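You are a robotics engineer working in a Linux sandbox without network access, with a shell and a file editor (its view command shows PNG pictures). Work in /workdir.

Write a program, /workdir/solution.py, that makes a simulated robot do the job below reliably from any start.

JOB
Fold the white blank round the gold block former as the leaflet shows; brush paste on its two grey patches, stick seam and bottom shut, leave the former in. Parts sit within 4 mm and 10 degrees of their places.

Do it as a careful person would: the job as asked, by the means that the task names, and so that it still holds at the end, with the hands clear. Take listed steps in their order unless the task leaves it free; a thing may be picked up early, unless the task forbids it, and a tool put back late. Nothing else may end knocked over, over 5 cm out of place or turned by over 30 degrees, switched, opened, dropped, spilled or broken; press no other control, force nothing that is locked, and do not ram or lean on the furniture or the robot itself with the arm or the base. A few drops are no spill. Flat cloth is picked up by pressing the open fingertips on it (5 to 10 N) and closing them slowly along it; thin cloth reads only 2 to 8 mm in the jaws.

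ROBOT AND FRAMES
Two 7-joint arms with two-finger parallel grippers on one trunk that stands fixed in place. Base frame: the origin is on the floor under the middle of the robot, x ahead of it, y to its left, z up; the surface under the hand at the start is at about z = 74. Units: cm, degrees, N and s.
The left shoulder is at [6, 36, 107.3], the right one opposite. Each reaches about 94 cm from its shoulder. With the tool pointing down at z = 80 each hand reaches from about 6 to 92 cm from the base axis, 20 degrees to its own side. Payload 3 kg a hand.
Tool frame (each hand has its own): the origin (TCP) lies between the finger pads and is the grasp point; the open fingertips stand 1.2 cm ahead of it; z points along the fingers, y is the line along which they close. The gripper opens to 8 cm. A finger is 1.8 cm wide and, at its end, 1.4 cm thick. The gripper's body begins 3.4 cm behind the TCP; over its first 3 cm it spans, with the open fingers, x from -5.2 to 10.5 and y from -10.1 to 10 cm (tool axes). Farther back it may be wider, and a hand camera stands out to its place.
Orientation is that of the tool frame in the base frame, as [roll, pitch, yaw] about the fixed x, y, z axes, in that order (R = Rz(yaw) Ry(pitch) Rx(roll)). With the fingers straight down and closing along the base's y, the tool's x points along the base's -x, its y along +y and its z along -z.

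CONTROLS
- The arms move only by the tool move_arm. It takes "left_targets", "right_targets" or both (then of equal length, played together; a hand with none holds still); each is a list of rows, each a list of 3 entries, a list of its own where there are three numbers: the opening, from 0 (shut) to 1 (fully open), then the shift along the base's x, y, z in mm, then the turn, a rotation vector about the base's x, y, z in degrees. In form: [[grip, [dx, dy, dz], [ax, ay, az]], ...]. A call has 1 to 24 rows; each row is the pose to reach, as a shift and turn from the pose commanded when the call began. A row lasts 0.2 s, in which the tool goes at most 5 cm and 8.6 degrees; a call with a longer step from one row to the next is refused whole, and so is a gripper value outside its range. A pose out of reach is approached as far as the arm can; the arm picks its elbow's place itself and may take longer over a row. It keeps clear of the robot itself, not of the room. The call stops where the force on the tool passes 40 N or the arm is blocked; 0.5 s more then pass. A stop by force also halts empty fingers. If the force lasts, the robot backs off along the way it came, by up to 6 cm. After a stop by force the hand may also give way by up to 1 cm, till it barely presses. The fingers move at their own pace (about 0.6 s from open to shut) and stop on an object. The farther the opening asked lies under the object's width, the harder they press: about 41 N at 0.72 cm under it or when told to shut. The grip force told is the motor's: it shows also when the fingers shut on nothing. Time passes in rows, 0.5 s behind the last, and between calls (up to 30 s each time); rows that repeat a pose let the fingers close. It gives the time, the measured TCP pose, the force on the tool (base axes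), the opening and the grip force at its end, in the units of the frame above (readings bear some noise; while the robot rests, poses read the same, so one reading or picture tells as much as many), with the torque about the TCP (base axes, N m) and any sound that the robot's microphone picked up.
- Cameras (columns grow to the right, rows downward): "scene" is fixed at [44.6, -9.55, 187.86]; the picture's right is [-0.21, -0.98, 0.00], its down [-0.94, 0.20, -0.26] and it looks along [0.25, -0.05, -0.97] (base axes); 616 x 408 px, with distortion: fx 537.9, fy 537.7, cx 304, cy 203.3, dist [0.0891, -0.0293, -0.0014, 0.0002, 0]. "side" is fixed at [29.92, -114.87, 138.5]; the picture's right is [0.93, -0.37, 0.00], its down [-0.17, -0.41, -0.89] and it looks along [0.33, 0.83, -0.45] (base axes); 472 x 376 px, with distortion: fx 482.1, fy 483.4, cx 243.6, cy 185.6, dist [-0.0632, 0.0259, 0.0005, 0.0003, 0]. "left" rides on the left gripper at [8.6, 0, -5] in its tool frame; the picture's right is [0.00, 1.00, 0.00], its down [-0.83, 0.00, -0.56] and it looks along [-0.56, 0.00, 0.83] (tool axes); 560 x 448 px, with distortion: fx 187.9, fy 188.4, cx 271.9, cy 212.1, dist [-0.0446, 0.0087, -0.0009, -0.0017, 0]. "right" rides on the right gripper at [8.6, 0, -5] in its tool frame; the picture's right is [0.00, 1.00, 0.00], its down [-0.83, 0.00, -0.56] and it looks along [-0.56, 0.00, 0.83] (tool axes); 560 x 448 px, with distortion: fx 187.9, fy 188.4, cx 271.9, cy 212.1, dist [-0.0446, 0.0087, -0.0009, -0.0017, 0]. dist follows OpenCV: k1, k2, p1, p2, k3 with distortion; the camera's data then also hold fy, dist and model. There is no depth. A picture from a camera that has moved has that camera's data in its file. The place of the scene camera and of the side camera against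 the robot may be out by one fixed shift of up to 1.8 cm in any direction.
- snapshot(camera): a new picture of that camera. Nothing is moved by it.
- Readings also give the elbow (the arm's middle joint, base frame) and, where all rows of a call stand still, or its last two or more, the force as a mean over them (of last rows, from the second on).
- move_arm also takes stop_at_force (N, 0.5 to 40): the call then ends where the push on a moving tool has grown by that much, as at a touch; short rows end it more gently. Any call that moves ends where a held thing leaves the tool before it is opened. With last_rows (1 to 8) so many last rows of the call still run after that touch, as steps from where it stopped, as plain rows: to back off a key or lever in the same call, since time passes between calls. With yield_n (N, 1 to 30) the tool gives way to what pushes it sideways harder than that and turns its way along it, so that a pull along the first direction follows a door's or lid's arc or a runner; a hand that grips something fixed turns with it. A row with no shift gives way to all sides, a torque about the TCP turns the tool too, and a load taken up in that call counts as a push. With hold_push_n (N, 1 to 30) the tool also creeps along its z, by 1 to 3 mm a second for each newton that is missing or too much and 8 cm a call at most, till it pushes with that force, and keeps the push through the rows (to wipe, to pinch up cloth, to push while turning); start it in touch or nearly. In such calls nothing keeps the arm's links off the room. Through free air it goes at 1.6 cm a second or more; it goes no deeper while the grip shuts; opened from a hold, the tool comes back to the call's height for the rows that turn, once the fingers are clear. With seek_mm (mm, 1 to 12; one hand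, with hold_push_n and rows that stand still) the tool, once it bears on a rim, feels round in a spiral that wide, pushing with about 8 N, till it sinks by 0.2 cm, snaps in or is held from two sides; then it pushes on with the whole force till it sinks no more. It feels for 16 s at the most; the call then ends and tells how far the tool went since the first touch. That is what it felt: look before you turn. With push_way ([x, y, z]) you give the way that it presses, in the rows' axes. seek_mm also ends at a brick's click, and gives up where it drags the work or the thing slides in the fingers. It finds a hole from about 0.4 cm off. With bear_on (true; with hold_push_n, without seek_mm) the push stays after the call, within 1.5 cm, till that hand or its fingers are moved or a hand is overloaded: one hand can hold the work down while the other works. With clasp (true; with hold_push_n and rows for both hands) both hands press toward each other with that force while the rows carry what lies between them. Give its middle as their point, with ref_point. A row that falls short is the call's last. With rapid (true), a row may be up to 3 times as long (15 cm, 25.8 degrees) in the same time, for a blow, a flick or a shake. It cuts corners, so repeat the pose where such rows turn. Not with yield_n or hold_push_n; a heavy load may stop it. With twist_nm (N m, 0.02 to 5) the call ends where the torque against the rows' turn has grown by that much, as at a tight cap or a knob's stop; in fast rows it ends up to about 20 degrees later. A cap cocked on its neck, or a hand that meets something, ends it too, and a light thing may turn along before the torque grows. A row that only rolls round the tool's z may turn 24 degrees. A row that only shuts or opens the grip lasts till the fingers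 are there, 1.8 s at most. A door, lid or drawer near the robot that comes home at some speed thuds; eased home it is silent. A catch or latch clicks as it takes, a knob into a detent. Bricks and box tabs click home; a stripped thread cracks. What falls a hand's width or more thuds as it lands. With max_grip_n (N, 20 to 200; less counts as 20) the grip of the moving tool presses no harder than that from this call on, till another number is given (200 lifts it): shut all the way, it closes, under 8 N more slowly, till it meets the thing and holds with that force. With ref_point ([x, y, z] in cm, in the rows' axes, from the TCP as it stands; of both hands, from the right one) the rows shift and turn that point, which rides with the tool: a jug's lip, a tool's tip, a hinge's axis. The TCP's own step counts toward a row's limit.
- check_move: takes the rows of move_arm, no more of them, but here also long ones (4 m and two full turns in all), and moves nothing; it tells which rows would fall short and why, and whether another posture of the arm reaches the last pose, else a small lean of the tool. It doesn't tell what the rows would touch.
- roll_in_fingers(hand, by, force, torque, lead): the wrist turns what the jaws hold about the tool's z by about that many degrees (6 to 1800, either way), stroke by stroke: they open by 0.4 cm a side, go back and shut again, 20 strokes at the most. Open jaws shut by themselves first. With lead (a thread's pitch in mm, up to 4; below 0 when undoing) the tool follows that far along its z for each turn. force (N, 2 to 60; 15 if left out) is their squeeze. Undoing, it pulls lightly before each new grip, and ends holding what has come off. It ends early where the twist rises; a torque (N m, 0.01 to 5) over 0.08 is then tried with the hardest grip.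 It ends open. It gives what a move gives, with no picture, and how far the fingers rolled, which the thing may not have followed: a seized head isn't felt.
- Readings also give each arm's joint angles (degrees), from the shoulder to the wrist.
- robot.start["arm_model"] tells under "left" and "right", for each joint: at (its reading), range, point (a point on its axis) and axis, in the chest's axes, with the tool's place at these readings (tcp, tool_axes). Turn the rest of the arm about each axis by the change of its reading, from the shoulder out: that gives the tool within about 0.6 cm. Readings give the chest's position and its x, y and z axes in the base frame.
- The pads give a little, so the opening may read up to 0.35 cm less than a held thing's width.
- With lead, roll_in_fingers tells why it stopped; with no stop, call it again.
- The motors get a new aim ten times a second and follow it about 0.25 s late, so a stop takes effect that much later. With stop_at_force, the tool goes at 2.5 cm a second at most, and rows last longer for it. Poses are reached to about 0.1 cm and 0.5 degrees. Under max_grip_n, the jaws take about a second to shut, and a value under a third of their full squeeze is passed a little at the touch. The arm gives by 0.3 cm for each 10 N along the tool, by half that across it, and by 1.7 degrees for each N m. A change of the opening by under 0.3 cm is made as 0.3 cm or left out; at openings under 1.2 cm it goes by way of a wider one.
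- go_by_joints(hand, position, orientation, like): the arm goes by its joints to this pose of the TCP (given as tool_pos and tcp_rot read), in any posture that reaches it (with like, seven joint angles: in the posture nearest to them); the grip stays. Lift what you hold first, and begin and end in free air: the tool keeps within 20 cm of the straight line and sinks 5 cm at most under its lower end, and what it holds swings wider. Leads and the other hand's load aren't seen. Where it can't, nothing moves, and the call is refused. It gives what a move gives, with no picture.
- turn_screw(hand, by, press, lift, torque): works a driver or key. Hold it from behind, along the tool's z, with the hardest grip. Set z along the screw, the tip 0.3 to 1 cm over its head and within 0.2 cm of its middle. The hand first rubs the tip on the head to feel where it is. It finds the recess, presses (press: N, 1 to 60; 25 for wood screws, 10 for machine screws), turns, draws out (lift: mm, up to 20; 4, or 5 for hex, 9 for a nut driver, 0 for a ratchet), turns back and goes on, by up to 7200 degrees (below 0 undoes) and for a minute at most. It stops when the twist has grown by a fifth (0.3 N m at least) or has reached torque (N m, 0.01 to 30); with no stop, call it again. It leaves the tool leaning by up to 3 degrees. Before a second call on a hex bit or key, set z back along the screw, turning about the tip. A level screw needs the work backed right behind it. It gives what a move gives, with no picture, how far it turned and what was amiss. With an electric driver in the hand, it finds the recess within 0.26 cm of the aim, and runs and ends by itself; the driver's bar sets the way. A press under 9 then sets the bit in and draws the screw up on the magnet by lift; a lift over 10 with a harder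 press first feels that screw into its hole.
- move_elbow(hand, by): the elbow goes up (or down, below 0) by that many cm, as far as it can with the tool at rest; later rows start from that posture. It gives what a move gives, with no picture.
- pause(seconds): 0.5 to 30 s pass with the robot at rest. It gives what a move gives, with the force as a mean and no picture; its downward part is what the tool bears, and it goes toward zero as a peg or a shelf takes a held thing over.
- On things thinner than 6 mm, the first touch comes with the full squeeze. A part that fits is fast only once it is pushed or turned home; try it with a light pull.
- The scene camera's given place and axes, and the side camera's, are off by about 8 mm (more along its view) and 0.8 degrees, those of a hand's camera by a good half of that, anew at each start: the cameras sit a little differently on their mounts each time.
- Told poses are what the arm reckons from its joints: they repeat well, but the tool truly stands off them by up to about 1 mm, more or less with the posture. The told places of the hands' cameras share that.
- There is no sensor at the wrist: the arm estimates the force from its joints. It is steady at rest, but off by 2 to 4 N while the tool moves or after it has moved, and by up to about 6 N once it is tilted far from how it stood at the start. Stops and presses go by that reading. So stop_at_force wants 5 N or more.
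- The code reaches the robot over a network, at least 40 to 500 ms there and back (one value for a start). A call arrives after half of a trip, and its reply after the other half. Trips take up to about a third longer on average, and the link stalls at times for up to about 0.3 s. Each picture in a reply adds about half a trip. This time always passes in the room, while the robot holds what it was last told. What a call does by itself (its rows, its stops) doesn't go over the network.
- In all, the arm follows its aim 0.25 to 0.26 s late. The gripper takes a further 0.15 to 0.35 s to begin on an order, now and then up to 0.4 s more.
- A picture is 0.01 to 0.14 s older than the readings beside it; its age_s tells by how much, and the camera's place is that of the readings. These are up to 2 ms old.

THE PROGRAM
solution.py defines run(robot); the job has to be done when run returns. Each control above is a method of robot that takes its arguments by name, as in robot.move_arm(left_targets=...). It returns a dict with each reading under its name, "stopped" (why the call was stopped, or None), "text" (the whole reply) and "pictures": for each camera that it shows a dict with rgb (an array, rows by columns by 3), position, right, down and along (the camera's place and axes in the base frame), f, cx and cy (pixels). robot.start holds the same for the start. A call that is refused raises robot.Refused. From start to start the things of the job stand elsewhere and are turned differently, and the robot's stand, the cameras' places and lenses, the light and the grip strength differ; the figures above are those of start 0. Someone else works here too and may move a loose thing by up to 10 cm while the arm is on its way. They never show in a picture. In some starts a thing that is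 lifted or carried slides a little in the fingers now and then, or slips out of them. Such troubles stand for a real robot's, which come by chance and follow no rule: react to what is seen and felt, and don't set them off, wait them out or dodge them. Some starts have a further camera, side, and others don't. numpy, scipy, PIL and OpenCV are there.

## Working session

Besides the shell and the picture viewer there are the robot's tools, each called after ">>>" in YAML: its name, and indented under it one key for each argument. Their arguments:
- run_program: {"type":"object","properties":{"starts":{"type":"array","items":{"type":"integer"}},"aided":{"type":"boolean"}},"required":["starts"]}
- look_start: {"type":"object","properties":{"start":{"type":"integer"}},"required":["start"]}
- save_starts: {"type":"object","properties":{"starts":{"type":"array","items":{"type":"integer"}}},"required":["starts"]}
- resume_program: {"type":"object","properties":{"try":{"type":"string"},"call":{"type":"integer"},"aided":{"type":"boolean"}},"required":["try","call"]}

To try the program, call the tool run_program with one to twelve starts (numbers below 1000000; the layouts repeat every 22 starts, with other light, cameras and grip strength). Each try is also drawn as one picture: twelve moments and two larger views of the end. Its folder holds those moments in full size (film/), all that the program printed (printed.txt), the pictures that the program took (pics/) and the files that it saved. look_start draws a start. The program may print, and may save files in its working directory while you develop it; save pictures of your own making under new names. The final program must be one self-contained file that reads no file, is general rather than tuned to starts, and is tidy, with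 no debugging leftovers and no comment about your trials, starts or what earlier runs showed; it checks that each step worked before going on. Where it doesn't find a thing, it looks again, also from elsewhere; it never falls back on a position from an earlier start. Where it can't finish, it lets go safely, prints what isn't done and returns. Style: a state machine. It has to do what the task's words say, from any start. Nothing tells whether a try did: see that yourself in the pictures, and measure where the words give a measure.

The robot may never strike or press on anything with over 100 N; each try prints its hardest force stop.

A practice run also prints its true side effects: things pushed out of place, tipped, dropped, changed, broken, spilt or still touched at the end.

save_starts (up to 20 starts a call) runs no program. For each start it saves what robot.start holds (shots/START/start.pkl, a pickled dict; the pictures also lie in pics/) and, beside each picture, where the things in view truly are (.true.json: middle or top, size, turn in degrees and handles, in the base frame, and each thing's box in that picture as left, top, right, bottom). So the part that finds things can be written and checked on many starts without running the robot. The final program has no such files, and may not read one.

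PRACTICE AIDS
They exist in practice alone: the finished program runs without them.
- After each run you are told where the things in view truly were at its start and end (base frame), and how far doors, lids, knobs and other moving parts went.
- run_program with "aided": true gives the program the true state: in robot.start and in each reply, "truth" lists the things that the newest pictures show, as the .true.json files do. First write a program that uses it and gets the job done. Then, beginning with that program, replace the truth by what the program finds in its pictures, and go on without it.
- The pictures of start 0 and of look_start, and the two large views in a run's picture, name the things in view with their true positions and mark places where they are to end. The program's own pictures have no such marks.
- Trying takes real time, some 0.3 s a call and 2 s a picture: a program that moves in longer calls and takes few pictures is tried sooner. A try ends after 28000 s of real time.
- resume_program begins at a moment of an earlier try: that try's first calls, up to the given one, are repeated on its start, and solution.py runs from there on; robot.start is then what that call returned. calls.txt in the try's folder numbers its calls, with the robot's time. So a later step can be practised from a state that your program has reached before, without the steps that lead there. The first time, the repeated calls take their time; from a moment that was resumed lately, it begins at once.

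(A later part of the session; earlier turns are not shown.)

```bash
cd /workdir; cat src/f_job.py src/g_paste.py
```

```text
# ---------------------------------------------------------------- the job

BRUSH_GRIP, DIPPED = 3.6, 1.2
ABOVE_TABLE = np.array([58, -20, TABLE + 28, 130, 0, 0])
UPRIGHT_HOLDS = ((95, -15), (110, -20), (125, -25))
LEVEL_AZIMUTHS = (290, 305, 320)
STROKES = {'seam': ((19, 2.6, 1.9), (19, 14.6, 1.9), 0.6), 'bottom': ((-1.2, -2.7, 1.1), (1.2, -2.7, 1.1), 0.3)}
# Seconds: after which the paste is dry, that pasting a patch takes, and the paste's greatest age when folding begins.
DRY, PASTING = 360, 60
FRESH = {'seam': 215, 'bottom': 100}
TUCK_RADIUS = 1.7
SEAT_TOLERANCE = np.array([0.14, 0.25, 0.8])
# A picture is a little older than its readings, so the arm has to be at rest for so long before.
PICTURE_DELAY = 0.3
SURVEYS = ((48, 14, -22), (54, 8, -28), (42, 24, -14))
STEPS = ('setting the former on the blank', 'pasting the patches', 'sticking the seam', 'sticking the bottom')
# How the creases may stand when the folding has been broken off, and where it is taken up again.
STAGES = (OPEN, (3.6, 8.1, 52, 52, 24, 24, 21.5, 25.5), (52, 52, 56, 56, 24, 24, 21.5, 25.5),
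          (90, 90, 90, 90, 57, 57, 21.5, 25.5), (90, 90, 90, 90, 57, 57, 45, 35), (90,) * 8)
REDO = {'fold_wall': 'fold_wall', 'fold_front': 'fold_front', 'press_seam': 'fold_front', 'fold_tucks': 'fold_tucks',
        'fold_inner': 'fold_tucks', 'fold_outer': 'fold_inner', 'press_bottom': 'fold_inner', 'inspect': 'fold_inner'}
# For each group of states: the state that follows a setback, and how often each may be entered.
GROUPS = ((('survey', 'choose', 'slide_blank', 'slide_former', 'relay', 'seat'), 'survey', 15),
          (('let_dry', 'check_paste'), 'survey', 25),
          (('take_brush', 'stroke', 'dip', 'find_brush', 'move_brush', 'lift_brush'), 'find_brush', 30),
          (REDO, 'review', 3), (('review',), 'review', 8), (('retreat',), 'finish', 40))
FALLBACK = {name: fallback for names, fallback, _ in GROUPS for name in names}
LIMIT = {name: limit for names, _, limit in GROUPS for name in names}


def arc(centre, a0, a1, r0, r1, step=5):
    n = int(np.ceil(abs(a1 - a0) / step)) + 1
    return [(centre[0] + r * cosd(a), centre[1] + r * sind(a))
            for a, r in zip(np.linspace(a0, a1, n), np.linspace(r0, r1, n))]


def scoop_tilt(height):
    """A finger stands steeper near the table, so that its tip gets under the paper's edge."""
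    return np.interp(height, (2.5, 7), (36, 45))


class Job:
    """The state machine: each state is a method that returns the next state."""

    def __init__(self, robot):
        self.robot, self.arms = robot, Arms(robot)
        self.eyes = {hand: Eye() for hand in HANDS}
        self.blank = Thing('blank', blank_model, PAPER, OPEN)
        self.former = Thing('former', former_model, GOLD)
        self.pot = Thing('paste pot', pot_model, BLUE)
        self.open_pot = Thing('open pot', open_pot_model, PAPER)
        self.brush = Brush()
        self.layout = None
        self.pasted = dict.fromkeys(PATCHES, -np.inf)
        self.coated = set()
        self.hold = self.held = self.brush_near = None
        self.brush_out = False
        self.steps_done = 0
        self.failed = self.redo = None
        self.visits = Counter()
        self.state = self.survey

    def run(self):
        while self.state != self.finish:
            name = self.state.__name__
            self.visits[name] += 1
            self.state = self.enter(self.state) if self.visits[name] <= LIMIT[name] else self.finish
        self.finish()

    def enter(self, state):
        try:
            return state()
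        except (Setback, self.robot.Refused) as setback:
            print(f'{state.__name__}: {setback}')
            self.failed = state.__name__
            self.redo = REDO.get(self.failed, self.redo)
            return self.retreat

    # ------------------------------------------------------------ after a setback, and at the end

    def let_go(self, hand):
        """Set down what a hand holds, and draw the hand out the way its fingers point."""
        arms = self.arms
        if arms.holds(hand):
            arms.move(hand, (*arms.pose[hand][:2], TABLE + 1.5), step=0.5, stop_at_force=7)
            arms.grip(hand, arms.width(hand) + 1.2)
        if arms.pose[hand][2] < TABLE + 14:
            arms.play(arms.path(hand).by((0, 0, 0.8), 0.4).by(-4 * tool(*arms.pose[hand][3:])[:, 2], 1).rise(14))

    def retreat(self):
        """Get the hands clear after a setback. A brush that is still held by its handle goes back to the pot."""
        arms, fallback = self.arms, FALLBACK[self.failed]
        if fallback == 'find_brush':
            if self.failed != 'find_brush':
                self.brush_near = min((arms.pose[hand] for hand in HANDS), key=lambda pose: pose[2])[:2]
            if self.failed in ('stroke', 'dip') and arms.holds(BRUSH_HAND) and self.visits['retreat'] % 4:
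                arms.rise(BRUSH_HAND, 18)
                return self.dip
        for hand in HANDS:
            self.let_go(hand)
        return getattr(self, fallback)

    def finish(self):
        for action in (self.let_go, self.arms.park):
            for hand in HANDS:
                try:
                    action(hand)
                except (Setback, self.robot.Refused) as setback:
                    print(f'The {hand} hand did not get clear: {setback}')
        undone = STEPS[self.steps_done:] + ('putting the brush back',) * self.brush_out
        print('Not done: ' + ', '.join(undone) if undone else 'The bag is folded and stuck, with the former in it.')

    # ------------------------------------------------------------ looking

    def look(self, hand):
        time.sleep(PICTURE_DELAY)
        return View(self.robot.snapshot(camera=hand)['pictures'][hand], self.eyes[hand])

    def others(self, thing):
        return [t for t in (self.blank, self.former) if t is not thing]

    def locate(self, thing, view, good=0.8):
        """Find a thing in a view, near where it is expected or else anywhere. Gives how far it is off."""
        before = thing.frame
        (share,), (number,) = fit(thing, [view], self.others(thing), (1.5, 0.8, 0.4, 0.2))
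        if share < good or number < 8:
            if search(thing, [view], self.others(thing)) < 0.65:
                thing.put(before)
                raise Setback(f'the {thing.name} is not to be seen')
            fit(thing, [view], self.others(thing))
        return norm(before.offset(thing.frame) * [1, 1, 0.15 * (not thing.round)])

    def circle(self, hand, xy, height):
        """Three views of a place, with the camera on different sides of it."""
        hover, views = within_reach(hand, (*xy, TABLE + height, 0, 0, 0)), []
        self.arms.park(OTHER[hand])
        for turn in (0, -85, 85):
            self.arms.move(hand, np.r_[hover[:3], 180 + bearing(hand, hover) / 2 + turn, 0, 0], opening=8)
            views.append(self.look(hand))
        return views

    def calibrate(self, hand):
        """See the blank from three sides, which tells how the camera sits on the hand."""
        thing = self.blank
        views = self.circle(hand, thing.frame(CENTROID)[:2], 27)
        eye, known = self.eyes[hand], thing.frame
        for _ in range(2):
            shares, _ = fit(thing, views, self.others(thing), (2, 1.2, 0.6, 0.3, 0.2), calibrate=True)
            eye.calibrated = shares.min() > 0.8
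            if eye.calibrated:
                return views
            eye.mount = np.zeros(6)
            search(thing, views, self.others(thing), [known])
        raise Setback(f'the views of the {thing.name} do not agree')

    def survey(self):
        """Find the three things and map the bare table."""
        x, left, right = SURVEYS[(self.visits['survey'] - 1) % len(SURVEYS)]
        views = []
        for hand in HANDS:
            self.arms.park(hand)
        for tilt in (5, -15):
            self.arms.play(*[self.arms.path(hand).to((x, y, 107, 180, tilt, 0), opening=8)
                             for hand, y in zip(HANDS, (left, right))])
            views += [self.look(hand) for hand in HANDS]
        for thing, others in ((self.former, []), (self.blank, [self.former]), (self.pot, [])):
            guesses = [thing.frame] + [other.frame.moved(0, -HOME) for other in others]
            if search(thing, views[2:], others, guesses) < 0.6:
                raise Setback(f'the {thing.name} is not to be seen')
        self.calibrate('left')
        close = self.calibrate('right')
        for thing in (self.former, self.pot):
            fit(thing, [views[3]] + close, self.others(thing), (2, 1, 0.5, 0.3))
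        self.layout = Layout(views + close, self.blank, self.former, self.pot)
        return self.choose

    # ------------------------------------------------------------ the former onto the blank

    def seated(self, slack):
        """Whether the blank lies where it is to be folded, with the former in its place on it."""
        offset = self.blank.frame.moved(0, SEAT).offset(self.former.frame)
        return self.layout.at_site(self.blank.frame, slack) and (abs(offset) < slack * SEAT_TOLERANCE).all()

    def choose(self):
        """Decide what brings the blank, with the former on it, nearer to where it is folded."""
        blank, former = self.blank.frame, self.former.frame
        if self.seated(min(1 + 0.3 * max(0, self.visits['seat'] - 2), 2)):
            self.steps_done = 1
            return self.check_paste if self.paste_lasts() else self.let_dry
        if not self.layout.loadable(blank):
            return self.slide_blank
        if sides('right', former, blank.moved(0, HOME)):
            return self.seat
        if sides('left', former) or sides('right', former):
            return self.relay
        return self.slide_former

    def slide(self, hand, point, shift):
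        """Press the shut fingertips on a point and draw it along the table."""
        arms = self.arms
        arms.park(OTHER[hand])
        poses = [np.r_[point - tool(bearing(hand, point), tilt) @ (0, 0, 1.2), bearing(hand, point), tilt, 0]
                 for tilt in range(0, 41, 5)]
        pose = next((p for p in poses if spare_reach(hand, p) > 1), poses[-1])
        arms.rise(hand, 22)
        arms.move(hand, within_reach(hand, pose + 16 * UP), opening=0)
        arms.settle(arms.path(hand).to(pose + 1.2 * UP, step=2.5))
        if not arms.touch(hand, (0, 0, -1.6)):
            raise Setback('nothing lies under the fingers')
        arms.shift(hand, (0, 0, -0.25))
        arms.shift(hand, np.r_[shift, 0], step=1)
        arms.rise(hand, 24)

    def slide_blank(self):
        shift = self.layout.blank_shift()
        frame = self.blank.frame
        self.slide('right', frame(CENTROID), 1.1 * shift)
        self.blank.put(Frame(*(frame.xy + shift), frame.yaw))
        above = np.r_[self.blank.frame(CENTROID)[:2], TABLE + 26, 260, 0, 0]
        self.arms.move('right', within_reach('right', above), opening=8)
        self.locate(self.blank, self.look('right'))
        return self.choose

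    def slide_former(self):
        frame = self.former.frame
        hand = max(HANDS, key=lambda h: spare_reach(h, holding(frame, 1)))
        spot = self.layout.former_spot(lambda s: 500 * (max(spare_reach(h, holding(s, 1)) for h in HANDS) < 3))
        self.slide(hand, frame((0, 0, 5.3)), spot.xy - frame.xy)
        self.former.put(spot)
        self.arms.move(hand, within_reach(hand, np.r_[spot.xy, TABLE + 24, self.arms.pose[hand][3], 0, 0]), opening=8)
        self.locate(self.former, self.look(hand))
        return self.choose

    def grasp_former(self, hand, side):
        """Take the former by the bridge between its pockets."""
        arms = self.arms
        arms.rise(hand, 18)
        arms.move(hand, within_reach(hand, holding(self.former.frame, side, 14)), opening=3.7)
        if self.locate(self.former, self.look(hand)) > 2.5:
            raise Setback('the former is not where it was')
        frame = self.former.frame
        arms.settle(arms.path(hand).to(holding(frame, side, 6), holding(frame, side, 2.6), step=2.5))
        if arms.move(hand, holding(frame, side), step=0.5, stop_at_force=9):
            raise Setback('the fingers missed the pockets')
        arms.grip(hand, 0)
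        self.check_hold(hand, BRIDGE, 'former')

    def check_hold(self, hand, width, name):
        if not width - 0.5 < self.arms.width(hand) < width + 0.2:
            raise Setback(f'the {name} is not in the fingers')

    def carry_former(self, hand, side, target):
        """Lift the held former and set it down at a frame."""
        arms = self.arms
        lift = 1 if norm(self.former.frame.offset(target) * [1, 1, 0.2]) < 4 else 7
        arms.shift(hand, (0, 0, lift), step=1.5)
        arms.move(hand, holding(target, side, lift), step=3)
        self.check_hold(hand, BRIDGE, 'former')
        arms.settle(arms.path(hand).to(holding(target, side, 0.7), step=1.5))
        if not arms.touch(hand, (0, 0, -1.3)):
            raise Setback('the former met nothing to stand on')
        self.former.put(target)

    def release_former(self, hand):
        self.arms.grip(hand, 3.7)
        self.arms.shift(hand, (0, 0, 2.5), step=1)
        self.arms.rise(hand, 24)

    def relay(self):
        """Set the former down where the right hand can take it on to the blank."""
        hand = 'left' if sides('left', self.former.frame) else 'right'
        self.arms.park(OTHER[hand])
        frame, seat = self.former.frame, self.blank.frame.moved(0, HOME)

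        def cost(spot):
            onward = all(sides('right', spot.moved(0, 0, t), seat) for t in (-4, 4))
            return 500 * (not (onward and sides(hand, frame, spot) and spare_reach('right', holding(spot, 1)) > 2))
        spot = self.layout.former_spot(cost, (0, -30, 30, -60, 60))
        side = min(sides(hand, frame, spot), key=lambda s: abs(wrap(frame.yaw + 90 * s - mid_azimuth(hand, frame.xy))))
        self.grasp_former(hand, side)
        self.carry_former(hand, side, spot)
        self.release_former(hand)
        self.locate(self.former, self.look(hand))
        return self.choose

    def seat(self):
        """Put the former on the back panel and, still holding it, draw the blank to the site."""
        arms, hand, blank = self.arms, 'right', self.blank.frame
        arms.park('left')
        options = sides(hand, self.former.frame, blank.moved(0, HOME))
        if self.layout.at_site(blank):
            way, seat = [], blank.moved(0, SEAT)
            middle = mid_azimuth(hand, seat.xy)
            side = min(options, key=lambda s: abs(near(blank.yaw + 90 * s, middle) - arms.pose[hand][3]))
        else:
            (_, way), side = min(((self.layout.drag_way(s), s) for s in options), key=lambda pair: pair[0][0])
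            seat = blank.moved(0, HOME)
        self.grasp_former(hand, side)
        self.carry_former(hand, side, seat)
        if way:
            level = arms.pose[hand][2] - TABLE - GRASP
            arms.shift(hand, (0, 0, -0.15))
            arms.move(hand, *[holding(f.moved(0, HOME), side, level - 0.15) for f in way])
            arms.shift(hand, (0, 0, 0.15))
            self.blank.put(way[-1])
            self.former.put(way[-1].moved(0, HOME))
        self.release_former(hand)
        view = self.look(hand)
        self.locate(self.former, view)
        self.locate(self.blank, view)
        return self.choose

    # ------------------------------------------------------------ paste

    def age(self, patch):
        return self.arms.time - self.pasted[patch]

    def due(self):
        """The patches that have no whole coat of wet paste."""
        return [patch for patch in PATCHES if patch not in self.coated or self.age(patch) > DRY]

    def paste_lasts(self):
        """Whether both patches have a coat that will still be wet when they are shut."""
        return all(patch in self.coated and self.age(patch) < FRESH[patch] for patch in PATCHES)

    def let_dry(self):
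        """Wet paste takes no second coat, so a coat that is too old to last has to dry before it is renewed."""
        while any(FRESH[patch] - PASTING < self.age(patch) <= DRY for patch in PATCHES):
            self.arms.wait(10)
        return self.take_brush

    def over_pot(self, lift=0.0, back=0.0):
        """The pose that holds the brush in the pot, or higher, and some way back toward the wrist.

        The part of the brush that is level with the pot's mouth is kept in its middle.
        """
        (az, tilt), (cap, tip) = self.hold, self.held
        xy = self.pot.frame.xy - np.sign(tilt) * back * np.array([cosd(az), sind(az)])
        return BASE.pose((*xy, DIPPED + max(lift, SHANK)), az, tilt, cap + (tip - cap) * min(lift / SHANK, 1))

    def brush_in_hand(self, pose):
        """Where the brush's cap and tip are in the axes of a hand at a pose."""
        return (self.brush.cap + np.outer((0, SHANK), self.brush.axis) - pose[:3]) @ tool(*pose[3:])

    def approach_pot(self):
        """Bring the empty hand near the pot, leaning away from the table's side, and look."""
        arms = self.arms
        for hold in UPRIGHT_HOLDS:
            self.hold, self.held = hold, np.outer((BRUSH_GRIP, BRUSH_GRIP + SHANK), (0, 0, -1)) @ tool(*hold)
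            if spare_reach(BRUSH_HAND, self.over_pot()) > 2:
                break
        arms.park(OTHER[BRUSH_HAND])
        arms.rise(BRUSH_HAND, 24)
        arms.travel(BRUSH_HAND, ABOVE_TABLE)
        arms.move(BRUSH_HAND, self.over_pot(12, 14), opening=5)
        return self.look(BRUSH_HAND)

    def brush_in_pot(self, view):
        return np.nan_to_num(view.share(BLUE, self.pot.frame(disc(1.6, 6.6)))).mean() > 0.1

    def locate_pot(self, view):
        """Find the pot, with or without the brush in it."""
        pot = self.open_pot if self.brush_out else self.pot
        pot.put(self.pot.frame)
        self.locate(pot, view, good=0.7 if self.brush_out else 0.55)
        self.pot.put(pot.frame)

    def take_brush(self):
        arms, hand = self.arms, BRUSH_HAND
        self.locate_pot(self.approach_pot())
        arms.move(hand, self.over_pot(8), step=2.5)
        self.locate_pot(self.look(hand))
        arms.settle(arms.path(hand).to(self.over_pot(5), self.over_pot(), step=2))
        arms.grip(hand, 0)
        self.check_hold(hand, HANDLE, 'brush')
        self.brush_out = True
        return self.stroke

    def watch_brush(self, view):
        """Note how the brush sits in the fingers, should it have slid in them."""
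        pose = self.arms.pose[BRUSH_HAND]
        cap, tip = pose[:3] + self.held @ tool(*pose[3:]).T
        ahead, _, up = (tip - cap) @ rz(pose[3])
        self.brush.place(cap, pose[3], np.degrees(np.arctan2(up, ahead)))
        (share,), (number,) = fit(self.brush, [view], (), (1.2, 0.6, 0.3, 0.2))
        DEBUG('held', share, number, norm(self.brush_in_hand(pose) - self.held))
        if share > 0.75 and number > 30 and norm(self.brush_in_hand(pose) - self.held).max() > 0.4:
            self.held = self.brush_in_hand(pose)

    def stroke(self):
        """Draw the brush from the pot and along a patch."""
        arms, hand, patch = self.arms, BRUSH_HAND, self.due()[0]
        start, end, step = STROKES[patch]

        def brush(point, lift=0.0):
            return self.blank.frame.pose(np.add(point, (0, 0, lift)), 100, self.hold[1], self.held[1])
        arms.play(arms.path(hand).to(self.over_pot(7), step=1.5).to(self.over_pot(7, 12), step=3).to(brush(start, 6.5)))
        self.watch_brush(self.look(hand))
        arms.settle(arms.path(hand).to(brush(start, 1), step=2))
        self.coated.discard(patch)
        if self.age(patch) > DRY:
            self.pasted[patch] = arms.time
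        arms.play(arms.path(hand).to(brush(start), step=0.35).stay(0.4).to(brush(end), step=step).stay(0.4).rise(17))
        self.check_hold(hand, HANDLE, 'brush')
        self.coated.add(patch)
        return self.dip

    def dip(self):
        """Put the held brush into the pot, and leave it there unless another stroke is due."""
        arms, hand, upright = self.arms, BRUSH_HAND, self.hold[1] < 0
        arms.play(arms.path(hand).to(self.over_pot(7, 12)).to(self.over_pot(7, 0 if upright else 12), step=2.5))
        view = self.look(hand)
        self.watch_brush(view)
        self.locate_pot(view)
        if norm((arms.pose[hand] - self.over_pot(7))[:3]) > 0.3:
            arms.settle(arms.path(hand).to(self.over_pot(7), step=2))
        met = arms.move(hand, self.over_pot(SHANK), self.over_pot(0.05), step=0.5, stop_at_force=10)
        if met and (arms.pose[hand] - self.over_pot())[2] > 1.5:
            raise Setback('the brush does not go into the pot')
        if upright and self.due():
            return self.stroke
        arms.play(arms.path(hand).stay(1, opening=4).to(self.over_pot(10), step=2.5).to(self.over_pot(12, 12)))
        self.brush_out = not self.brush_in_pot(self.look(hand))
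        return self.find_brush if self.brush_out else self.check_paste

    def check_paste(self):
        """See that both patches are pasted and that the former is still in its place."""
        view = self.view_bag(*self.line_up())
        DEBUG('paste', [paste_cover(self.blank, view, p) for p in PATCHES])
        for patch in PATCHES:
            if paste_cover(self.blank, view, patch) < 0.5:
                self.coated.discard(patch)
        if not self.seated(2.5):
            return self.survey
        if not self.paste_lasts():
            return self.let_dry
        self.steps_done = 2
        return self.fold_wall

    # ------------------------------------------------------------ a fallen brush

    def find_brush(self):
        """See whether the brush stands in the pot, or else where it has come to lie."""
        view = self.approach_pot()
        self.brush_out = not self.brush_in_pot(view)
        self.locate_pot(view)
        if not self.brush_out:
            return self.check_paste
        self.arms.move(BRUSH_HAND, self.over_pot(14, 18))
        pot, bag = self.pot.frame.xy, self.blank.frame(CENTROID)[:2]
        for x, y in (self.brush_near, pot, bag, bag + (15, -10), bag + (0, 15)):
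            views = self.circle(BRUSH_HAND, (x, max(y, pot[1] + 10)), 22)
            if search_brush(self.brush, views, self.others(self.brush)) > 0.55:
                self.brush_near = self.brush.cap[:2]
                DEBUG('brush', self.brush.cap, self.brush.state[2], self.brush.state[4] * 10)
                flat = self.brush.state[3] < CAP + 0.5 and abs(self.brush.state[4] - 1.26) < 1
                spare_moves = self.visits['move_brush'] - self.visits['lift_brush']
                handy = flat and self.layout.lift_cost(self.brush.frame) < 3 + 6 * max(spare_moves, 0)
                return self.lift_brush if handy and spare_moves > -2 else self.move_brush
        raise Setback('the brush is not to be seen')

    def move_brush(self):
        """Pinch the brush by the rim of its cap, and lay it where there is room to take its handle."""
        arms, brush = self.arms, self.brush
        rise = 10 * brush.state[4]
        axes = rz(brush.state[2]) @ ry(np.clip(rise, -13, 13) - rise)
        point = brush.cap + 1.75 * np.cross(brush.axis, axes[:, 1]) + 0.7 * axes[:, 2]
        ways = [(hand, side, np.r_[point, tool_angles(axes @ tool(90 * side))])
                for hand in HANDS[::-1] for side in (1, -1)]
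        ways = [(hand, side, pose, self.layout.brush_spot(brush.frame, hand, side)) for hand, side, pose in ways
                if reachable(hand, pose)]
        if not ways:
            raise Setback('the brush lies out of reach')
        hand, side, pose, (_, spot) = min(ways, key=lambda way: way[3][0] + 30 * (way[0] != BRUSH_HAND))
        arms.park(OTHER[hand])
        arms.play(arms.path(hand).rise(20).to(pose + 16 * UP, opening=2.5))
        arms.settle(arms.path(hand).to(pose + 6 * UP, step=2.5))
        if arms.move(hand, pose, step=0.5, stop_at_force=8) and (arms.pose[hand] - pose)[2] > 0.6:
            raise Setback('the fingers cannot get down to the brush')
        arms.grip(hand, 0)
        path = arms.path(hand).rise(13, 1.5).to(pinching(spot, side, 8), step=3)
        arms.play(path.to(pinching(spot, side, 1), step=1.5))
        arms.touch(hand, (0, 0, -1.1))
        self.brush_near = spot.xy
        arms.play(arms.path(hand).stay(1.2, opening=2.5).by((0, 0, 2), 0.7).rise(22))
        return self.find_brush

    def lift_brush(self):
        """Take the lying brush by its handle, so that the hand has to lie nearly level to stand it up."""
        arms, hand, brush = self.arms, BRUSH_HAND, self.brush
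        pose = lifting(brush.frame)
        arms.move(hand, pose + 18 * UP, opening=4)
        arms.settle(arms.path(hand).to(pose + 4 * UP, step=2.5))
        if arms.move(hand, pose, step=0.5, stop_at_force=8) and (arms.pose[hand] - pose)[2] > 0.4:
            raise Setback('the fingers cannot get down to the brush')
        arms.grip(hand, 0)
        self.check_hold(hand, HANDLE, 'brush')
        self.held = self.brush_in_hand(arms.pose[hand]) * [1, 0, 1]
        axis = self.held[1] - self.held[0]
        for az in LEVEL_AZIMUTHS:
            self.hold = az, min(76, np.degrees(np.arctan2(-axis[0], axis[2])))
            if spare_reach(hand, self.over_pot()) > 5:
                break
        arms.play(arms.path(hand).rise(20, 1.5).to(np.r_[ABOVE_TABLE[:2], TABLE + 20, self.hold[0], 0, 0]))
        return self.dip
```

```bash
cd /workdir; cat src/h_fold.py src/x_test.py src/y_main.py src/z_debug.py build.sh; cat dev/vis.py dev/lg.py dev/res.py dev/tb.py dev/ed.py
```

```text
    # ------------------------------------------------------------ the tube

    def finger(self, hand, *where, **how):
        return finger(self.blank.frame, hand, *where, **how)

    def look_at_bag(self, path, *others, y=7):
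        """End a path of the wall hand, played together with any other, with a look at the bag."""
        self.arms.play(path.to(self.finger(WALL_HAND, (-9, y, 14)), opening=8), *others)
        return self.look(WALL_HAND)

    def view_bag(self, path, *others, y=7):
        """The same, finding the bag and the former anew."""
        view = self.look_at_bag(path, *others, y=y)
        self.locate_bag(view)
        return view

    def locate_bag(self, view):
        before = self.blank.frame
        inside = before.offset(self.former.frame)
        self.locate(self.blank, view)
        if not self.layout.at_site(self.blank.frame, 4):
            self.blank.put(before)
            raise Setback('the blank is not where it is to be folded')
        self.former.put(self.blank.frame.moved(*inside))
        self.locate(self.former, view)

    def line_up(self):
        """Give the paths on which both hands begin their work at the bag."""
        arms = self.arms
        arms.rise(WALL_HAND, 20)
        arms.travel(WALL_HAND, self.blank.frame.pose((-18, 4, 24), 0))
        return arms.path(WALL_HAND), arms.path(FRONT_HAND).rise(18).to(self.finger(FRONT_HAND, (20, 5.5, 18)))

    def review(self):
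        """After a setback, see where the bag lies and how its creases stand, and take the folding up again."""
        self.arms.park(FRONT_HAND)
        view, blank = self.look_at_bag(*self.line_up(), y=(3, 7, 11)[self.visits['review'] % 3]), self.blank
        before, inside = blank.frame, blank.frame.offset(self.former.frame)
        blank.doubt[-2:] = 10

        def likeness(angles):
            blank.angles = np.array(angles, float)
            blank.state = np.r_[before.xy, before.yaw, angles]
            return fit(blank, [view], [self.former], (3, 1.5, 0.8, 0.4, 0.2))[0][0]
        DEBUG('stages', [likeness(s) for s in STAGES])
        if likeness(max(STAGES, key=likeness)) < 0.7:
            blank.put(before)
            raise Setback('the bag is not to be made out')
        self.former.put(blank.frame.moved(*inside))
        self.locate_bag(view)
        return getattr(self, self.redo)

    def expect(self, angle, *creases):
        for name in creases:
            self.blank.angles[CREASES.index(name)] = self.blank.state[3 + CREASES.index(name)] = angle

    def check_fold(self, view, slack, *creases):
        """See that the table shows where the paper would be if these creases stood at a slack angle."""
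        DEBUG(creases[0], bared(self.blank, view, creases, slack))
        if bared(self.blank, view, creases, slack) < 0.2:
            raise Setback(f'the {creases[0]} crease is not folded')

    def check_bearing(self, hand):
        DEBUG('bear', self.arms.force(hand)[2])
        if self.arms.force(hand)[2] < 3:
            raise Setback('the finger does not bear on the bag')

    def fold_wall(self):
        """Raise the left side and crease the seam flap over the former, which the other hand backs."""
        arms = self.arms

        def wall(x, z, at=UPPER):
            return self.finger(WALL_HAND, (x, 9, z), scoop_tilt(z) if x < -5 else 45, at=at)

        def stop(x, z):
            return self.finger(FRONT_HAND, (x, 5.5, z))
        arms.settle(arms.path(WALL_HAND).to(wall(-16, 10), opening=8).stay().to(wall(-15, 1.3), step=2),
                    arms.path(FRONT_HAND).to(stop(14, 14), stop(7, 6), opening=0).stay().to(stop(5.05, 3.5), step=1))
        path = arms.path(WALL_HAND).to(*[wall(*p) for p in arc((-5, 0), 169.8, 86, 7.36, 7.36)], step=1)
        crease = [wall(x, z, LOWER) for x, z in ((-3.9, 5.9), (-3.5, 5.5), (-3.5, 5.25))]
        arms.play(path.to(wall(-3.6, 7.2), *crease, step=0.4))
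        arms.move(FRONT_HAND, stop(9, 8), stop(23, 8))
        arms.wait(8)
        arms.move(WALL_HAND, wall(-4.5, 7, LOWER), wall(-8, 7.5, LOWER), wall(-12, 6), step=1.5)
        self.expect(52, 'left', 'seam')
        self.check_fold(self.look(WALL_HAND), 25, 'left', 'seam')
        return self.fold_front

    def fold_front(self):
        """Hold the left side up, and bring the right side and the front over onto the seam flap."""
        arms = self.arms

        def wall(x, z, tilt=45):
            return self.finger(WALL_HAND, (x, 10.5, z), tilt)

        def front(x, z, at=UPPER):
            return self.finger(FRONT_HAND, (x, 5.5, z), scoop_tilt(z) if x > 5 else 45, at=at)
        arms.settle(arms.path(WALL_HAND).to(wall(-12, 6), wall(-11, 3.2), step=2, opening=8),
                    arms.path(FRONT_HAND).to(front(23, 8), opening=0).to(front(22.5, 1.4), step=2))
        up = arc((-5, 0), 140, 88, 4.9, 4.5)
        holder = arms.path(WALL_HAND).to(*[wall(*p, t) for p, t in zip(up, np.linspace(45, 65, len(up)))], step=1)
        up = (arc((5, 0), 5.4, 30, 14.85, 14.5, 3) + arc((5, 0), 34, 55, 14.3, 13.2, 4)
              + arc((5, 0), 59, 110, 13.2, 12.9, 4))
        over = arc((5, 5.7), 135, 160, 6.3, 7.4, 4) + arc((5, 5.7), 162, 182, 7.5, 8.3, 2.5)
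        folder = arms.path(FRONT_HAND).to(*[front(*p) for p in up], step=1.2)
        arms.play(holder, folder.to(*[front(*p, LOWER) for p in over], step=1))
        arms.wait(6)
        arms.play(arms.path(WALL_HAND).to(wall(-14, 7, 60), step=1))
        return self.press_seam

    def press_seam(self):
        """Press the seam once more, farther along, and see that the tube stays shut."""
        arms, hand = self.arms, FRONT_HAND
        seam = self.finger(hand, (-3.4, 10.5, HEIGHT - 0.4), at=LOWER)
        arms.play(arms.path(hand).by((0, 0, 1.5), 0.5).to(seam + 1.5 * UP).stay().to(seam, step=0.4).stay(2.6))
        away = arms.path(hand).by((0, 0, 2), 0.7).to(self.finger(hand, (12, 10, 12)), opening=8)
        self.expect(90, *CREASES[:4])
        self.check_fold(self.view_bag(arms.path(WALL_HAND).after(away), away), 75, *CREASES[:4])
        self.steps_done = 3
        return self.fold_tucks

    # ------------------------------------------------------------ the bottom

    def former_end(self):
        return self.blank.frame.offset(self.former.frame)[1] + FORMER_HALF

    def pinning(self, hand):
        """The path on which one finger comes to hold the bag down, the other one just behind the former."""
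        behind = max(self.former_end() + 0.55, HOME + FORMER_HALF + 0.85)
        pin = self.finger(hand, (SIDE[hand] * 3.4, behind - 7.9, HEIGHT - 0.6), 45, 0, LOWER, -4, -9)
        return self.arms.path(hand).to(pin + 4 * UP, opening=8).to(pin + 1.8 * UP, step=1.5)

    def pin(self, hand):
        return self.arms.path(hand).by((0, 0, -1.8), 0.4).stay()

    def fold_tuck(self, hand):
        """Press a tuck past square, so that it stays far enough in for the inner flap to slide over it.

        Gives the paths on which this hand and the other one leave.
        """
        arms, frame, other = self.arms, self.blank.frame, OTHER[hand]
        path = arms.path(hand).to(self.finger(hand, (SIDE[hand] * 12, 6, 12)), opening=8)
        path.to(tucking(frame, hand, 10, -1.8, 8)).to(tucking(frame, hand, 6, -1.8), step=1.5)
        arms.settle(path, self.pinning(other))
        pin = self.pin(other)
        angles = np.linspace(20, 110 + 6 * self.visits['fold_tucks'], 13)
        way = [tucking(frame, hand, 5 - TUCK_RADIUS * sind(a), 0.26 - TUCK_RADIUS * cosd(a)) for a in angles]
        arms.play(arms.path(hand).to(way[0], step=0.5).after(pin).to(*way[1:], step=0.5), pin)
        self.check_bearing(other)
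        arms.wait(5.5)
        self.expect(57, 'left_tuck' if hand == WALL_HAND else 'right_tuck')
        path = arms.path(hand).to(tucking(frame, hand, 3.8, -1.5), tucking(frame, hand, 7, -2.5), step=1)
        lift = arms.path(other).after(path).by((0, 0, 2), 0.7)
        return path.to(tucking(frame, hand, 12, -2, 10, 45), step=2.5), lift

    def fold_tucks(self):
        path, lift = self.fold_tuck(WALL_HAND)
        self.view_bag(path, lift.to(self.finger(FRONT_HAND, (12, 10, 12))))
        path, lift = self.fold_tuck(FRONT_HAND)
        frame = self.blank.frame
        self.view_bag(lift, path.to(frame.pose((13, -2, 10), 0)).to(frame.pose((11, -2, 4), 0), step=2))
        view = self.look(FRONT_HAND)
        for tuck in ('right_tuck', 'left_tuck'):
            self.check_fold(view, 24, tuck)
        return self.fold_inner

    def fold_inner(self):
        """Fold the inner flap down and keep it there with one finger, the other one holding the bag down."""
        arms, hand, other = self.arms, FRONT_HAND, WALL_HAND

        def inner(x, y, z, top):
            return self.finger(hand, (x, y, z), 55, 0, LOWER, -4, np.degrees(np.arcsin((top - z) / 8)))

        def flap(angle, top=6.2):
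            r, x = (np.interp(angle, (66, 90), ends) for ends in ((2.2, 1.6), (2.5, 3.25)))
            return inner(x, 0.08 - r * cosd(angle), HEIGHT - r * sind(angle), top)
        path = arms.path(hand).rise(10).to(inner(9, -2, 9, 10), inner(2.5, -2, 6.5, 7.5), opening=8)
        arms.settle(path.stay().to(flap(5, 6.8), step=1), self.pinning(other))
        arms.play(self.pin(other))
        self.check_bearing(other)
        if arms.move(hand, *[flap(a) for a in np.linspace(10, 70, 13)], step=0.3, stop_at_force=7):
            raise Setback('the inner flap catches on the tucks')
        path = arms.path(hand).to(*[flap(a) for a in (77, 84, 90, 95)], flap(95, HEIGHT - 0.45), step=0.3)
        lift = arms.path(other).after(path).by((0, 0, 2), 0.7)
        arms.play(path, lift.to(self.finger(other, (-13, 8, 11)), self.scooping(-6, 8, -8)))
        self.check_bearing(hand)
        self.expect(85, 'right_tuck', 'left_tuck', 'inner')
        self.check_fold(self.look(other), 35, 'inner')
        return self.fold_outer

    def scooping(self, y, z, x=-1):
        """The pose that brings one finger of the open hand to the outside of the outer flap."""
        return self.finger(WALL_HAND, (x, y, z), 35, 55, edge=-4)

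    def fold_outer(self):
        """Raise the outer flap past the finger on the inner one, while the bag is still held down."""
        arms, hand = self.arms, WALL_HAND
        arms.settle(arms.path(hand).to(self.scooping(-5.5, 4), step=2).to(self.scooping(-5.2, 1.22), step=0.6))
        way = [(-3.7, 1.22)] + arc((0, 0), 157, 130, 3.55, 3.2) + arc((0, 0), 126, 98, 3.2, 3.1, 4)
        if arms.move(hand, *[self.scooping(*p) for p in way], step=0.5, stop_at_force=8):
            raise Setback('the outer flap is blocked')
        arms.play(arms.path(hand).to(*[self.scooping(*p) for p in arc((0, 0), 95, 88.5, 3.1, 3.1, 3)]).stay(2))
        return self.press_bottom

    def press_bottom(self):
        """Push the former home from the open end, against the finger on the outer flap."""
        arms, hand, other, frame = self.arms, WALL_HAND, FRONT_HAND, self.blank.frame
        end = self.former_end()

        def behind(y, z=3.5):
            return frame.pose((0, y + 0.9, z), 90)
        path = arms.path(other).by(rz(frame.yaw) @ (1, 0, 1), 0.5).by(rz(frame.yaw) @ (5, 0, 5), 2)
        arms.settle(path.to(frame.pose((6, 23, 14), 90), behind(end + 2.5, 7.5), opening=4))
        if arms.move(other, behind(end + 2.5), behind(HOME + FORMER_HALF + 0.4), step=0.5, stop_at_force=14):
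            raise Setback('the former does not go home')
        if not arms.touch(other, rz(frame.yaw) @ (0, -1.3, 0)):
            raise Setback('the former does not bear on the bottom')
        DEBUG('push', frame.local(arms.pose[other][:3])[1] - 0.9 - HOME - FORMER_HALF, 'age', arms.time - self.pasted['bottom'])
        arms.shift(other, rz(frame.yaw) @ (0, -0.2, 0))
        arms.wait(10 * self.visits['press_bottom'])
        arms.play(arms.path(other).to(behind(end + 1), step=1).rise(14))
        arms.play(arms.path(hand).to(self.scooping(-1, 3.1), step=0.5).to(self.scooping(-5, 6), step=2))
        return self.inspect

    def inspect(self):
        arms = self.arms
        arms.park(FRONT_HAND)
        self.expect(90, *CREASES)
        self.former.put(self.blank.frame.moved(0, HOME))
        self.check_fold(self.view_bag(arms.path(WALL_HAND), y=2), 65, 'outer')
        DEBUG('home', self.former_end() - HOME - FORMER_HALF)
        if abs(self.former_end() - HOME - FORMER_HALF) > 0.35:
            raise Setback('the former is not home')
        self.steps_done = 4
        return self.finish

import random
_play=Arms.play; INJ=dict(n=0,job=None,rng=None)
def play(self,*paths,**o):
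    j=INJ['job']; st=j.robot.state if j else ''
    if st in('stroke','dip') and INJ['n']<2 and self.holds('right') and len(paths)==1 and len(paths[0].rows)>6 and not o:
        rng=INJ['rng']; rows=paths[0].rows
        if rng.random()<len(rows)/110:
            k=rng.randrange(1,len(rows)); INJ['n']+=1
            paths[0].rows=rows[:k]+[(p,2.6) for p,_ in (rows[k:]+[rows[-1]]*4)[:5]]
            print('   INJECT',st,k,rows[k][0][:3])
            try: _play(self,*paths)
            except Setback: pass
            raise Setback('injected drop')
    return _play(self,*paths,**o)
Arms.play=play
_init=Job.__init__
def init(self,robot):
    _init(self,robot); INJ['job']=self; INJ['rng']=random.Random(str(robot.start['left_tool_pos']))
Job.__init__=init


def run(robot):
    Job(robot).run()


np.set_printoptions(precision=2,suppress=True,linewidth=200)
import pickle,zlib,base64,traceback
RESUME=None
LINE=[]; SAVED=[]; VERBOSE=False
def DEBUG(*a): LINE.append(' '.join(str(np.round(x,2)) if not isinstance(x,str) else x for x in a))
class Spy:
    def __init__(s,r): s._r=r; s.T={t['name']:t for t in r.start.get('truth',[])}; s.log=[]; s.state=''; s.fresh=set(); s.n=0; s.marks=[]
    def __getattr__(s,k):
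        f=getattr(s._r,k)
        if k in('start','Refused'): return f
        def g(**a):
            s.n+=1; r=f(**a)
            if k=='snapshot':
                for t in r.get('truth',[]): s.T[t['name']]=t; s.fresh.add(t['name'])
            elif 'time' in r: s.last=r
            if 'time' in r or k=='snapshot': s.log.append((s.state,k,{x:r[x] for x in r if x.startswith(('left_','right_','time','stopped'))},[t for t in r.get('truth',[])] if k=='snapshot' else None,s.n))
            if k=='move_arm':
                extra=[l for l in r['text'].split('\n') if not l.startswith(('time','left_','right_','chest','left joints','right joints','stops so far'))]
                if extra and not (r['stopped'] and 'stop_at_force' in a and 'left the tool' not in r['stopped']): print('   TEXT',s.n,str(extra)[:140])
            return r
        return g
def angles(T): return ' '.join('%s=%.0f'%(''.join(w[0] for w in k[16:].split()),t['now']) for k,t in sorted(T.items()) if 'now' in t and 'blank' in k)
def trueW(T,fresh):
    if 'white bag blank' in fresh: b=T['white bag blank']; return Frame(*b['centre'][:2],b['yaw']).moved(0,-8.13)
    if 'white bag blank front' in fresh and 'gold block former' in fresh and T['white bag blank front']['now']>80: return Frame(*T['white bag blank front']['centre'][:2],T['gold block former']['yaw']).moved(0,-8.23)
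_enter=Job.enter
def pack(j): return dict(things=[(t.state.copy(),t.angles.copy()) for t in (j.blank,j.former,j.pot)],eyes={h:dict(e.__dict__) for h,e in j.eyes.items()},pose={h:p.copy() for h,p in j.arms.pose.items()},opening=dict(j.arms.opening),
    rest=pickle.loads(pickle.dumps({k:v for k,v in j.__dict__.items() if isinstance(v,(list,tuple,np.ndarray,float,int,str,dict,bool,set)) and k not in('eyes','visits')})),
    layout=j.layout and (j.layout.table.astype(np.float16),j.layout.room.astype(np.float16),tuple(j.layout.site.xy)))
def enter(j,state):
    s=j.robot; s.state=state.__name__; s.fresh=set(); s.marks.append((s.state,s.n,pack(j))); n=_enter(j,state); T=s.T
    if state.__name__!='choose' and s.fresh:
        o='%s t=%.0f'%(state.__name__,j.arms.reply['time']); W=trueW(T,s.fresh)
        if not VERBOSE and state.__name__ in('fold_wall','press_seam','fold_inner','fold_tucks','stroke','dip') and n!=j.retreat:
            if state.__name__ not in('stroke','dip'): LINE.append(angles({k:T[k] for k in s.fresh if any(x in k for x in SHOW[state.__name__])}))
            SAVED.extend(LINE); LINE.clear(); return n
        if LINE: o+=' {'+'; '.join(LINE)+'}'; LINE.clear()
        elif state.__name__ in QUIET: return n
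        if state.__name__=='find_brush' and 'paste pot brush' in s.fresh: b=T['paste pot brush']; print(o,'true',b['centre'],b['tilt']); return n
        if W: o+=' err%s'%(W.offset(j.blank.frame))
        if 'gold block former' in s.fresh:
            f=T['gold block former']; F=Frame(*f['centre'][:2],f['yaw'])
            if W: o+=' FinW%s'%W.offset(F)
        if state.__name__ not in('survey','seat','relay','slide_blank','slide_former'): o+=' '+angles({k:T[k] for k in s.fresh if any(x in k for x in SHOW.get(state.__name__,'a'))})
        print(o)
    return n
QUIET=('lift_brush','move_brush','survey','take_brush','stroke','seat','dip','relay','slide_blank','slide_former')
SHOW={'check_paste':(),'fold_wall':('outer','side','seam','front'),'press_seam':('side','seam','front'),'fold_tucks':('tuck',),'fold_inner':('inner','tuck'),'inspect':()}
Job.enter=enter
def run(robot):
    s=Spy(robot); j=Job(s)
    try:
        if RESUME:
            name,s.n,d=pickle.loads(zlib.decompress(base64.b64decode(RESUME)))
            for t,(a,b) in zip((j.blank,j.former,j.pot),d['things']): t.state,t.angles=a,b
            for h,e in d['eyes'].items(): j.eyes[h].__dict__.update(e)
            j.__dict__.update(d['rest']); j.arms.pose=d['pose']; j.arms.opening=d['opening']
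            L=j.layout=Layout.__new__(Layout); L.blank,L.former,L.pot=j.blank,j.former,j.pot
            L.table,L.room=d['layout'][0].astype(float),d['layout'][1].astype(float); L.site=Frame(*d['layout'][2],FOLD_YAW)
            j.state=getattr(j,name)
        j.run()
    finally: open('saved.txt','w').write('; '.join(SAVED)+'\n'); pickle.dump((s.log,robot.start.get('arm_model'),s.marks),open('log.pkl','wb'))
cd /workdir; if [ "$1" = final ]; then cat src/[a-y]_*.py | grep -v '^ *DEBUG(' > solution.py; else cat src/[a-z]_*.py > solution.py; fi; python3 -m py_compile solution.py; rm -rf __pycache__
import json,glob,pickle,time,sys
exec(compile(''.join(open(f).read() for f in sorted(glob.glob('/workdir/src/[a-y]_*.py'))),'/workdir/solution.py','exec'))
np.set_printoptions(precision=2,suppress=True,linewidth=200)
def pic(path):
    c=json.load(open(path[:-4]+'.json')); c['rgb']=cv2.imread(path)[:,:,::-1].copy(); return c
def things(): return Thing('blank',blank_model,PAPER,OPEN),Thing('former',former_model,GOLD),Thing('pot',pot_model,BLUE)
def true(T):
    b=T['white bag blank']; f=T['gold block former']
    return Frame(*b['centre'][:2],b['yaw']).moved(0,-8.13),Frame(*f['centre'][:2],f['yaw']),Frame(*T['paste pot']['centre'][:2],0)
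def overlay(view,ths,sc=2,reach=.3):
    im=cv2.resize(np.clip(view.rgb,0,255).astype(np.uint8)[:,:,::-1],None,fx=sc,fy=sc,interpolation=cv2.INTER_CUBIC)
    for th in ths:
        mix,n,off,met=view.edges(th,[t for t in ths if t is not th],reach); px=view.project(mix@th.corners(th.state)); m=(px*n).sum(1)-off
        for p,k,e in zip(px,met,m): cv2.circle(im,tuple(np.rint(((p+.5)*sc-.5)*16).astype(int)),20,(0,200,0) if k and abs(e)<.5 else (255,0,0) if k and abs(e)<1 else (0,0,255),-1,cv2.LINE_AA,4)
    return im
def load(run):
    log,_,marks=pickle.load(open(f'/workdir/runs/{run}/log.pkl','rb'))
    fs=sorted(glob.glob(f'/workdir/runs/{run}/pics/*_left.png')+glob.glob(f'/workdir/runs/{run}/pics/*_right.png'))
    snaps=[l for l in log if l[1]=='snapshot']; fs=fs[len(fs)-len(snaps):]; out=[]
    for l,f in zip(snaps,fs):
        k=max(i for i,m in enumerate(marks) if m[1]<l[4]); d=marks[k][2]; nd=marks[min(k+1,len(marks)-1)][2]
        out.append(dict(state=l[0],file=f,hand=f.split('_')[-1][:-4],T={t['name']:t for t in l[3]},before=d,after=nd,n=l[4],read=[x for x in log if x[4]<l[4] and x[1]!='snapshot'][-1][2]))
    return out
def restore(s,key='before'):
    th=things()
    for t,(a,b) in zip(th,s[key]['things']): t.state,t.angles=a.copy(),b.copy()
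    e=Eye(); e.__dict__.update(s['after']['eyes'][s['hand']])
    return th,View(pic(s['file']),e)
TN=dict(zip(CREASES,['right side','front','left side','seam flap','right tuck','left tuck','inner bottom flap','outer bottom flap']))
def tang(T,c): return T.get('white bag blank '+TN[c],{}).get('now')
import sys,pickle,numpy as np
np.set_printoptions(precision=1,suppress=True,linewidth=220)
log,_,marks=pickle.load(open(f'/workdir/runs/{sys.argv[1]}/log.pkl','rb'))
for st,k,r,T,n in log:
    if st in sys.argv[2].split(',') and 'time' in r:
        o='%d %s %.0f '%(n,k[:4],r['time'])
        for h in ('left','right'):
            if len(sys.argv)>3 and h not in sys.argv[3]: continue
            o+='| %s %s '%(np.array(r[h+'_tool_pos']),np.array(r[h+'_wrist_force']))
            if len(sys.argv)>3: o+=str(np.array(r[h+'_joint angles']).round().astype(int))
        print(o,(r.get('stopped') or '')[:20])
# usage: res.py run state [nth]  -> builds solution.py resuming there
import sys,pickle,zlib,base64,os
log,_,marks=pickle.load(open(f'/workdir/runs/{sys.argv[1]}/log.pkl','rb'))
m=[x for x in marks if x[0]==sys.argv[2]][int(sys.argv[3]) if len(sys.argv)>3 else 0]
os.system('sh /workdir/build.sh')
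s=open('/workdir/solution.py').read().replace('RESUME=None','RESUME=%r'%base64.b64encode(zlib.compress(pickle.dumps(m))))
open('/workdir/solution.py','w').write(s); print('call',m[1])
exec(open('/workdir/dev/vis.py').read())
def triples(run):
    S=[s for s in load(run) if s['state']=='find_brush']; out=[]; cur=[]; last=None
    for s in S:
        if s['before'] is not last: cur=[]; last=s['before']; continue
        cur.append(s)
        if len(cur)==3: out.append(cur); cur=[]
    return out
RUNS=sys.argv[1:] or ['046_start16','046_start17','047_start46','047_start50']
if __name__=='__main__':
  for run in RUNS:
    for tr in triples(run):
        T=[s['T']['paste pot brush'] for s in tr if 'paste pot brush' in s['T']]
        if len(T)<2 or T[0]['tilt']<40: continue
        vs=[restore(s)[1] for s in tr]; th=restore(tr[0])[0]
        for v in vs: v.eye=vs[0].eye
        b=Brush(); t=time.time(); sc=search_brush(b,vs,list(th[:2]))
        print(run[-2:],tr[0]['file'][-13:-10],len(T),T[0]['centre'],'caps',[len(v.caps()) for v in vs],'%.2f'%sc,b.cap,'%.0f %.0f'%(b.state[2],10*b.state[4]),'err %.2f'%norm(b.cap[:2]-.45*b.axis[:2]-T[0]['centre'][:2]),'%.1fs'%(time.time()-t))
def sub(f,*pairs):
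    s=open('/workdir/src/'+f).read()
    for a,b in zip(pairs[::2],pairs[1::2]):
        if isinstance(a,tuple):
            i=s.index(a[0]); j=s.index(a[1],i) if a[1] else len(s); s=s[:i]+b+s[j:]
        else:
            assert s.count(a)==1,(f,a,s.count(a)); s=s.replace(a,b)
    open('/workdir/src/'+f,'w').write(s)
```

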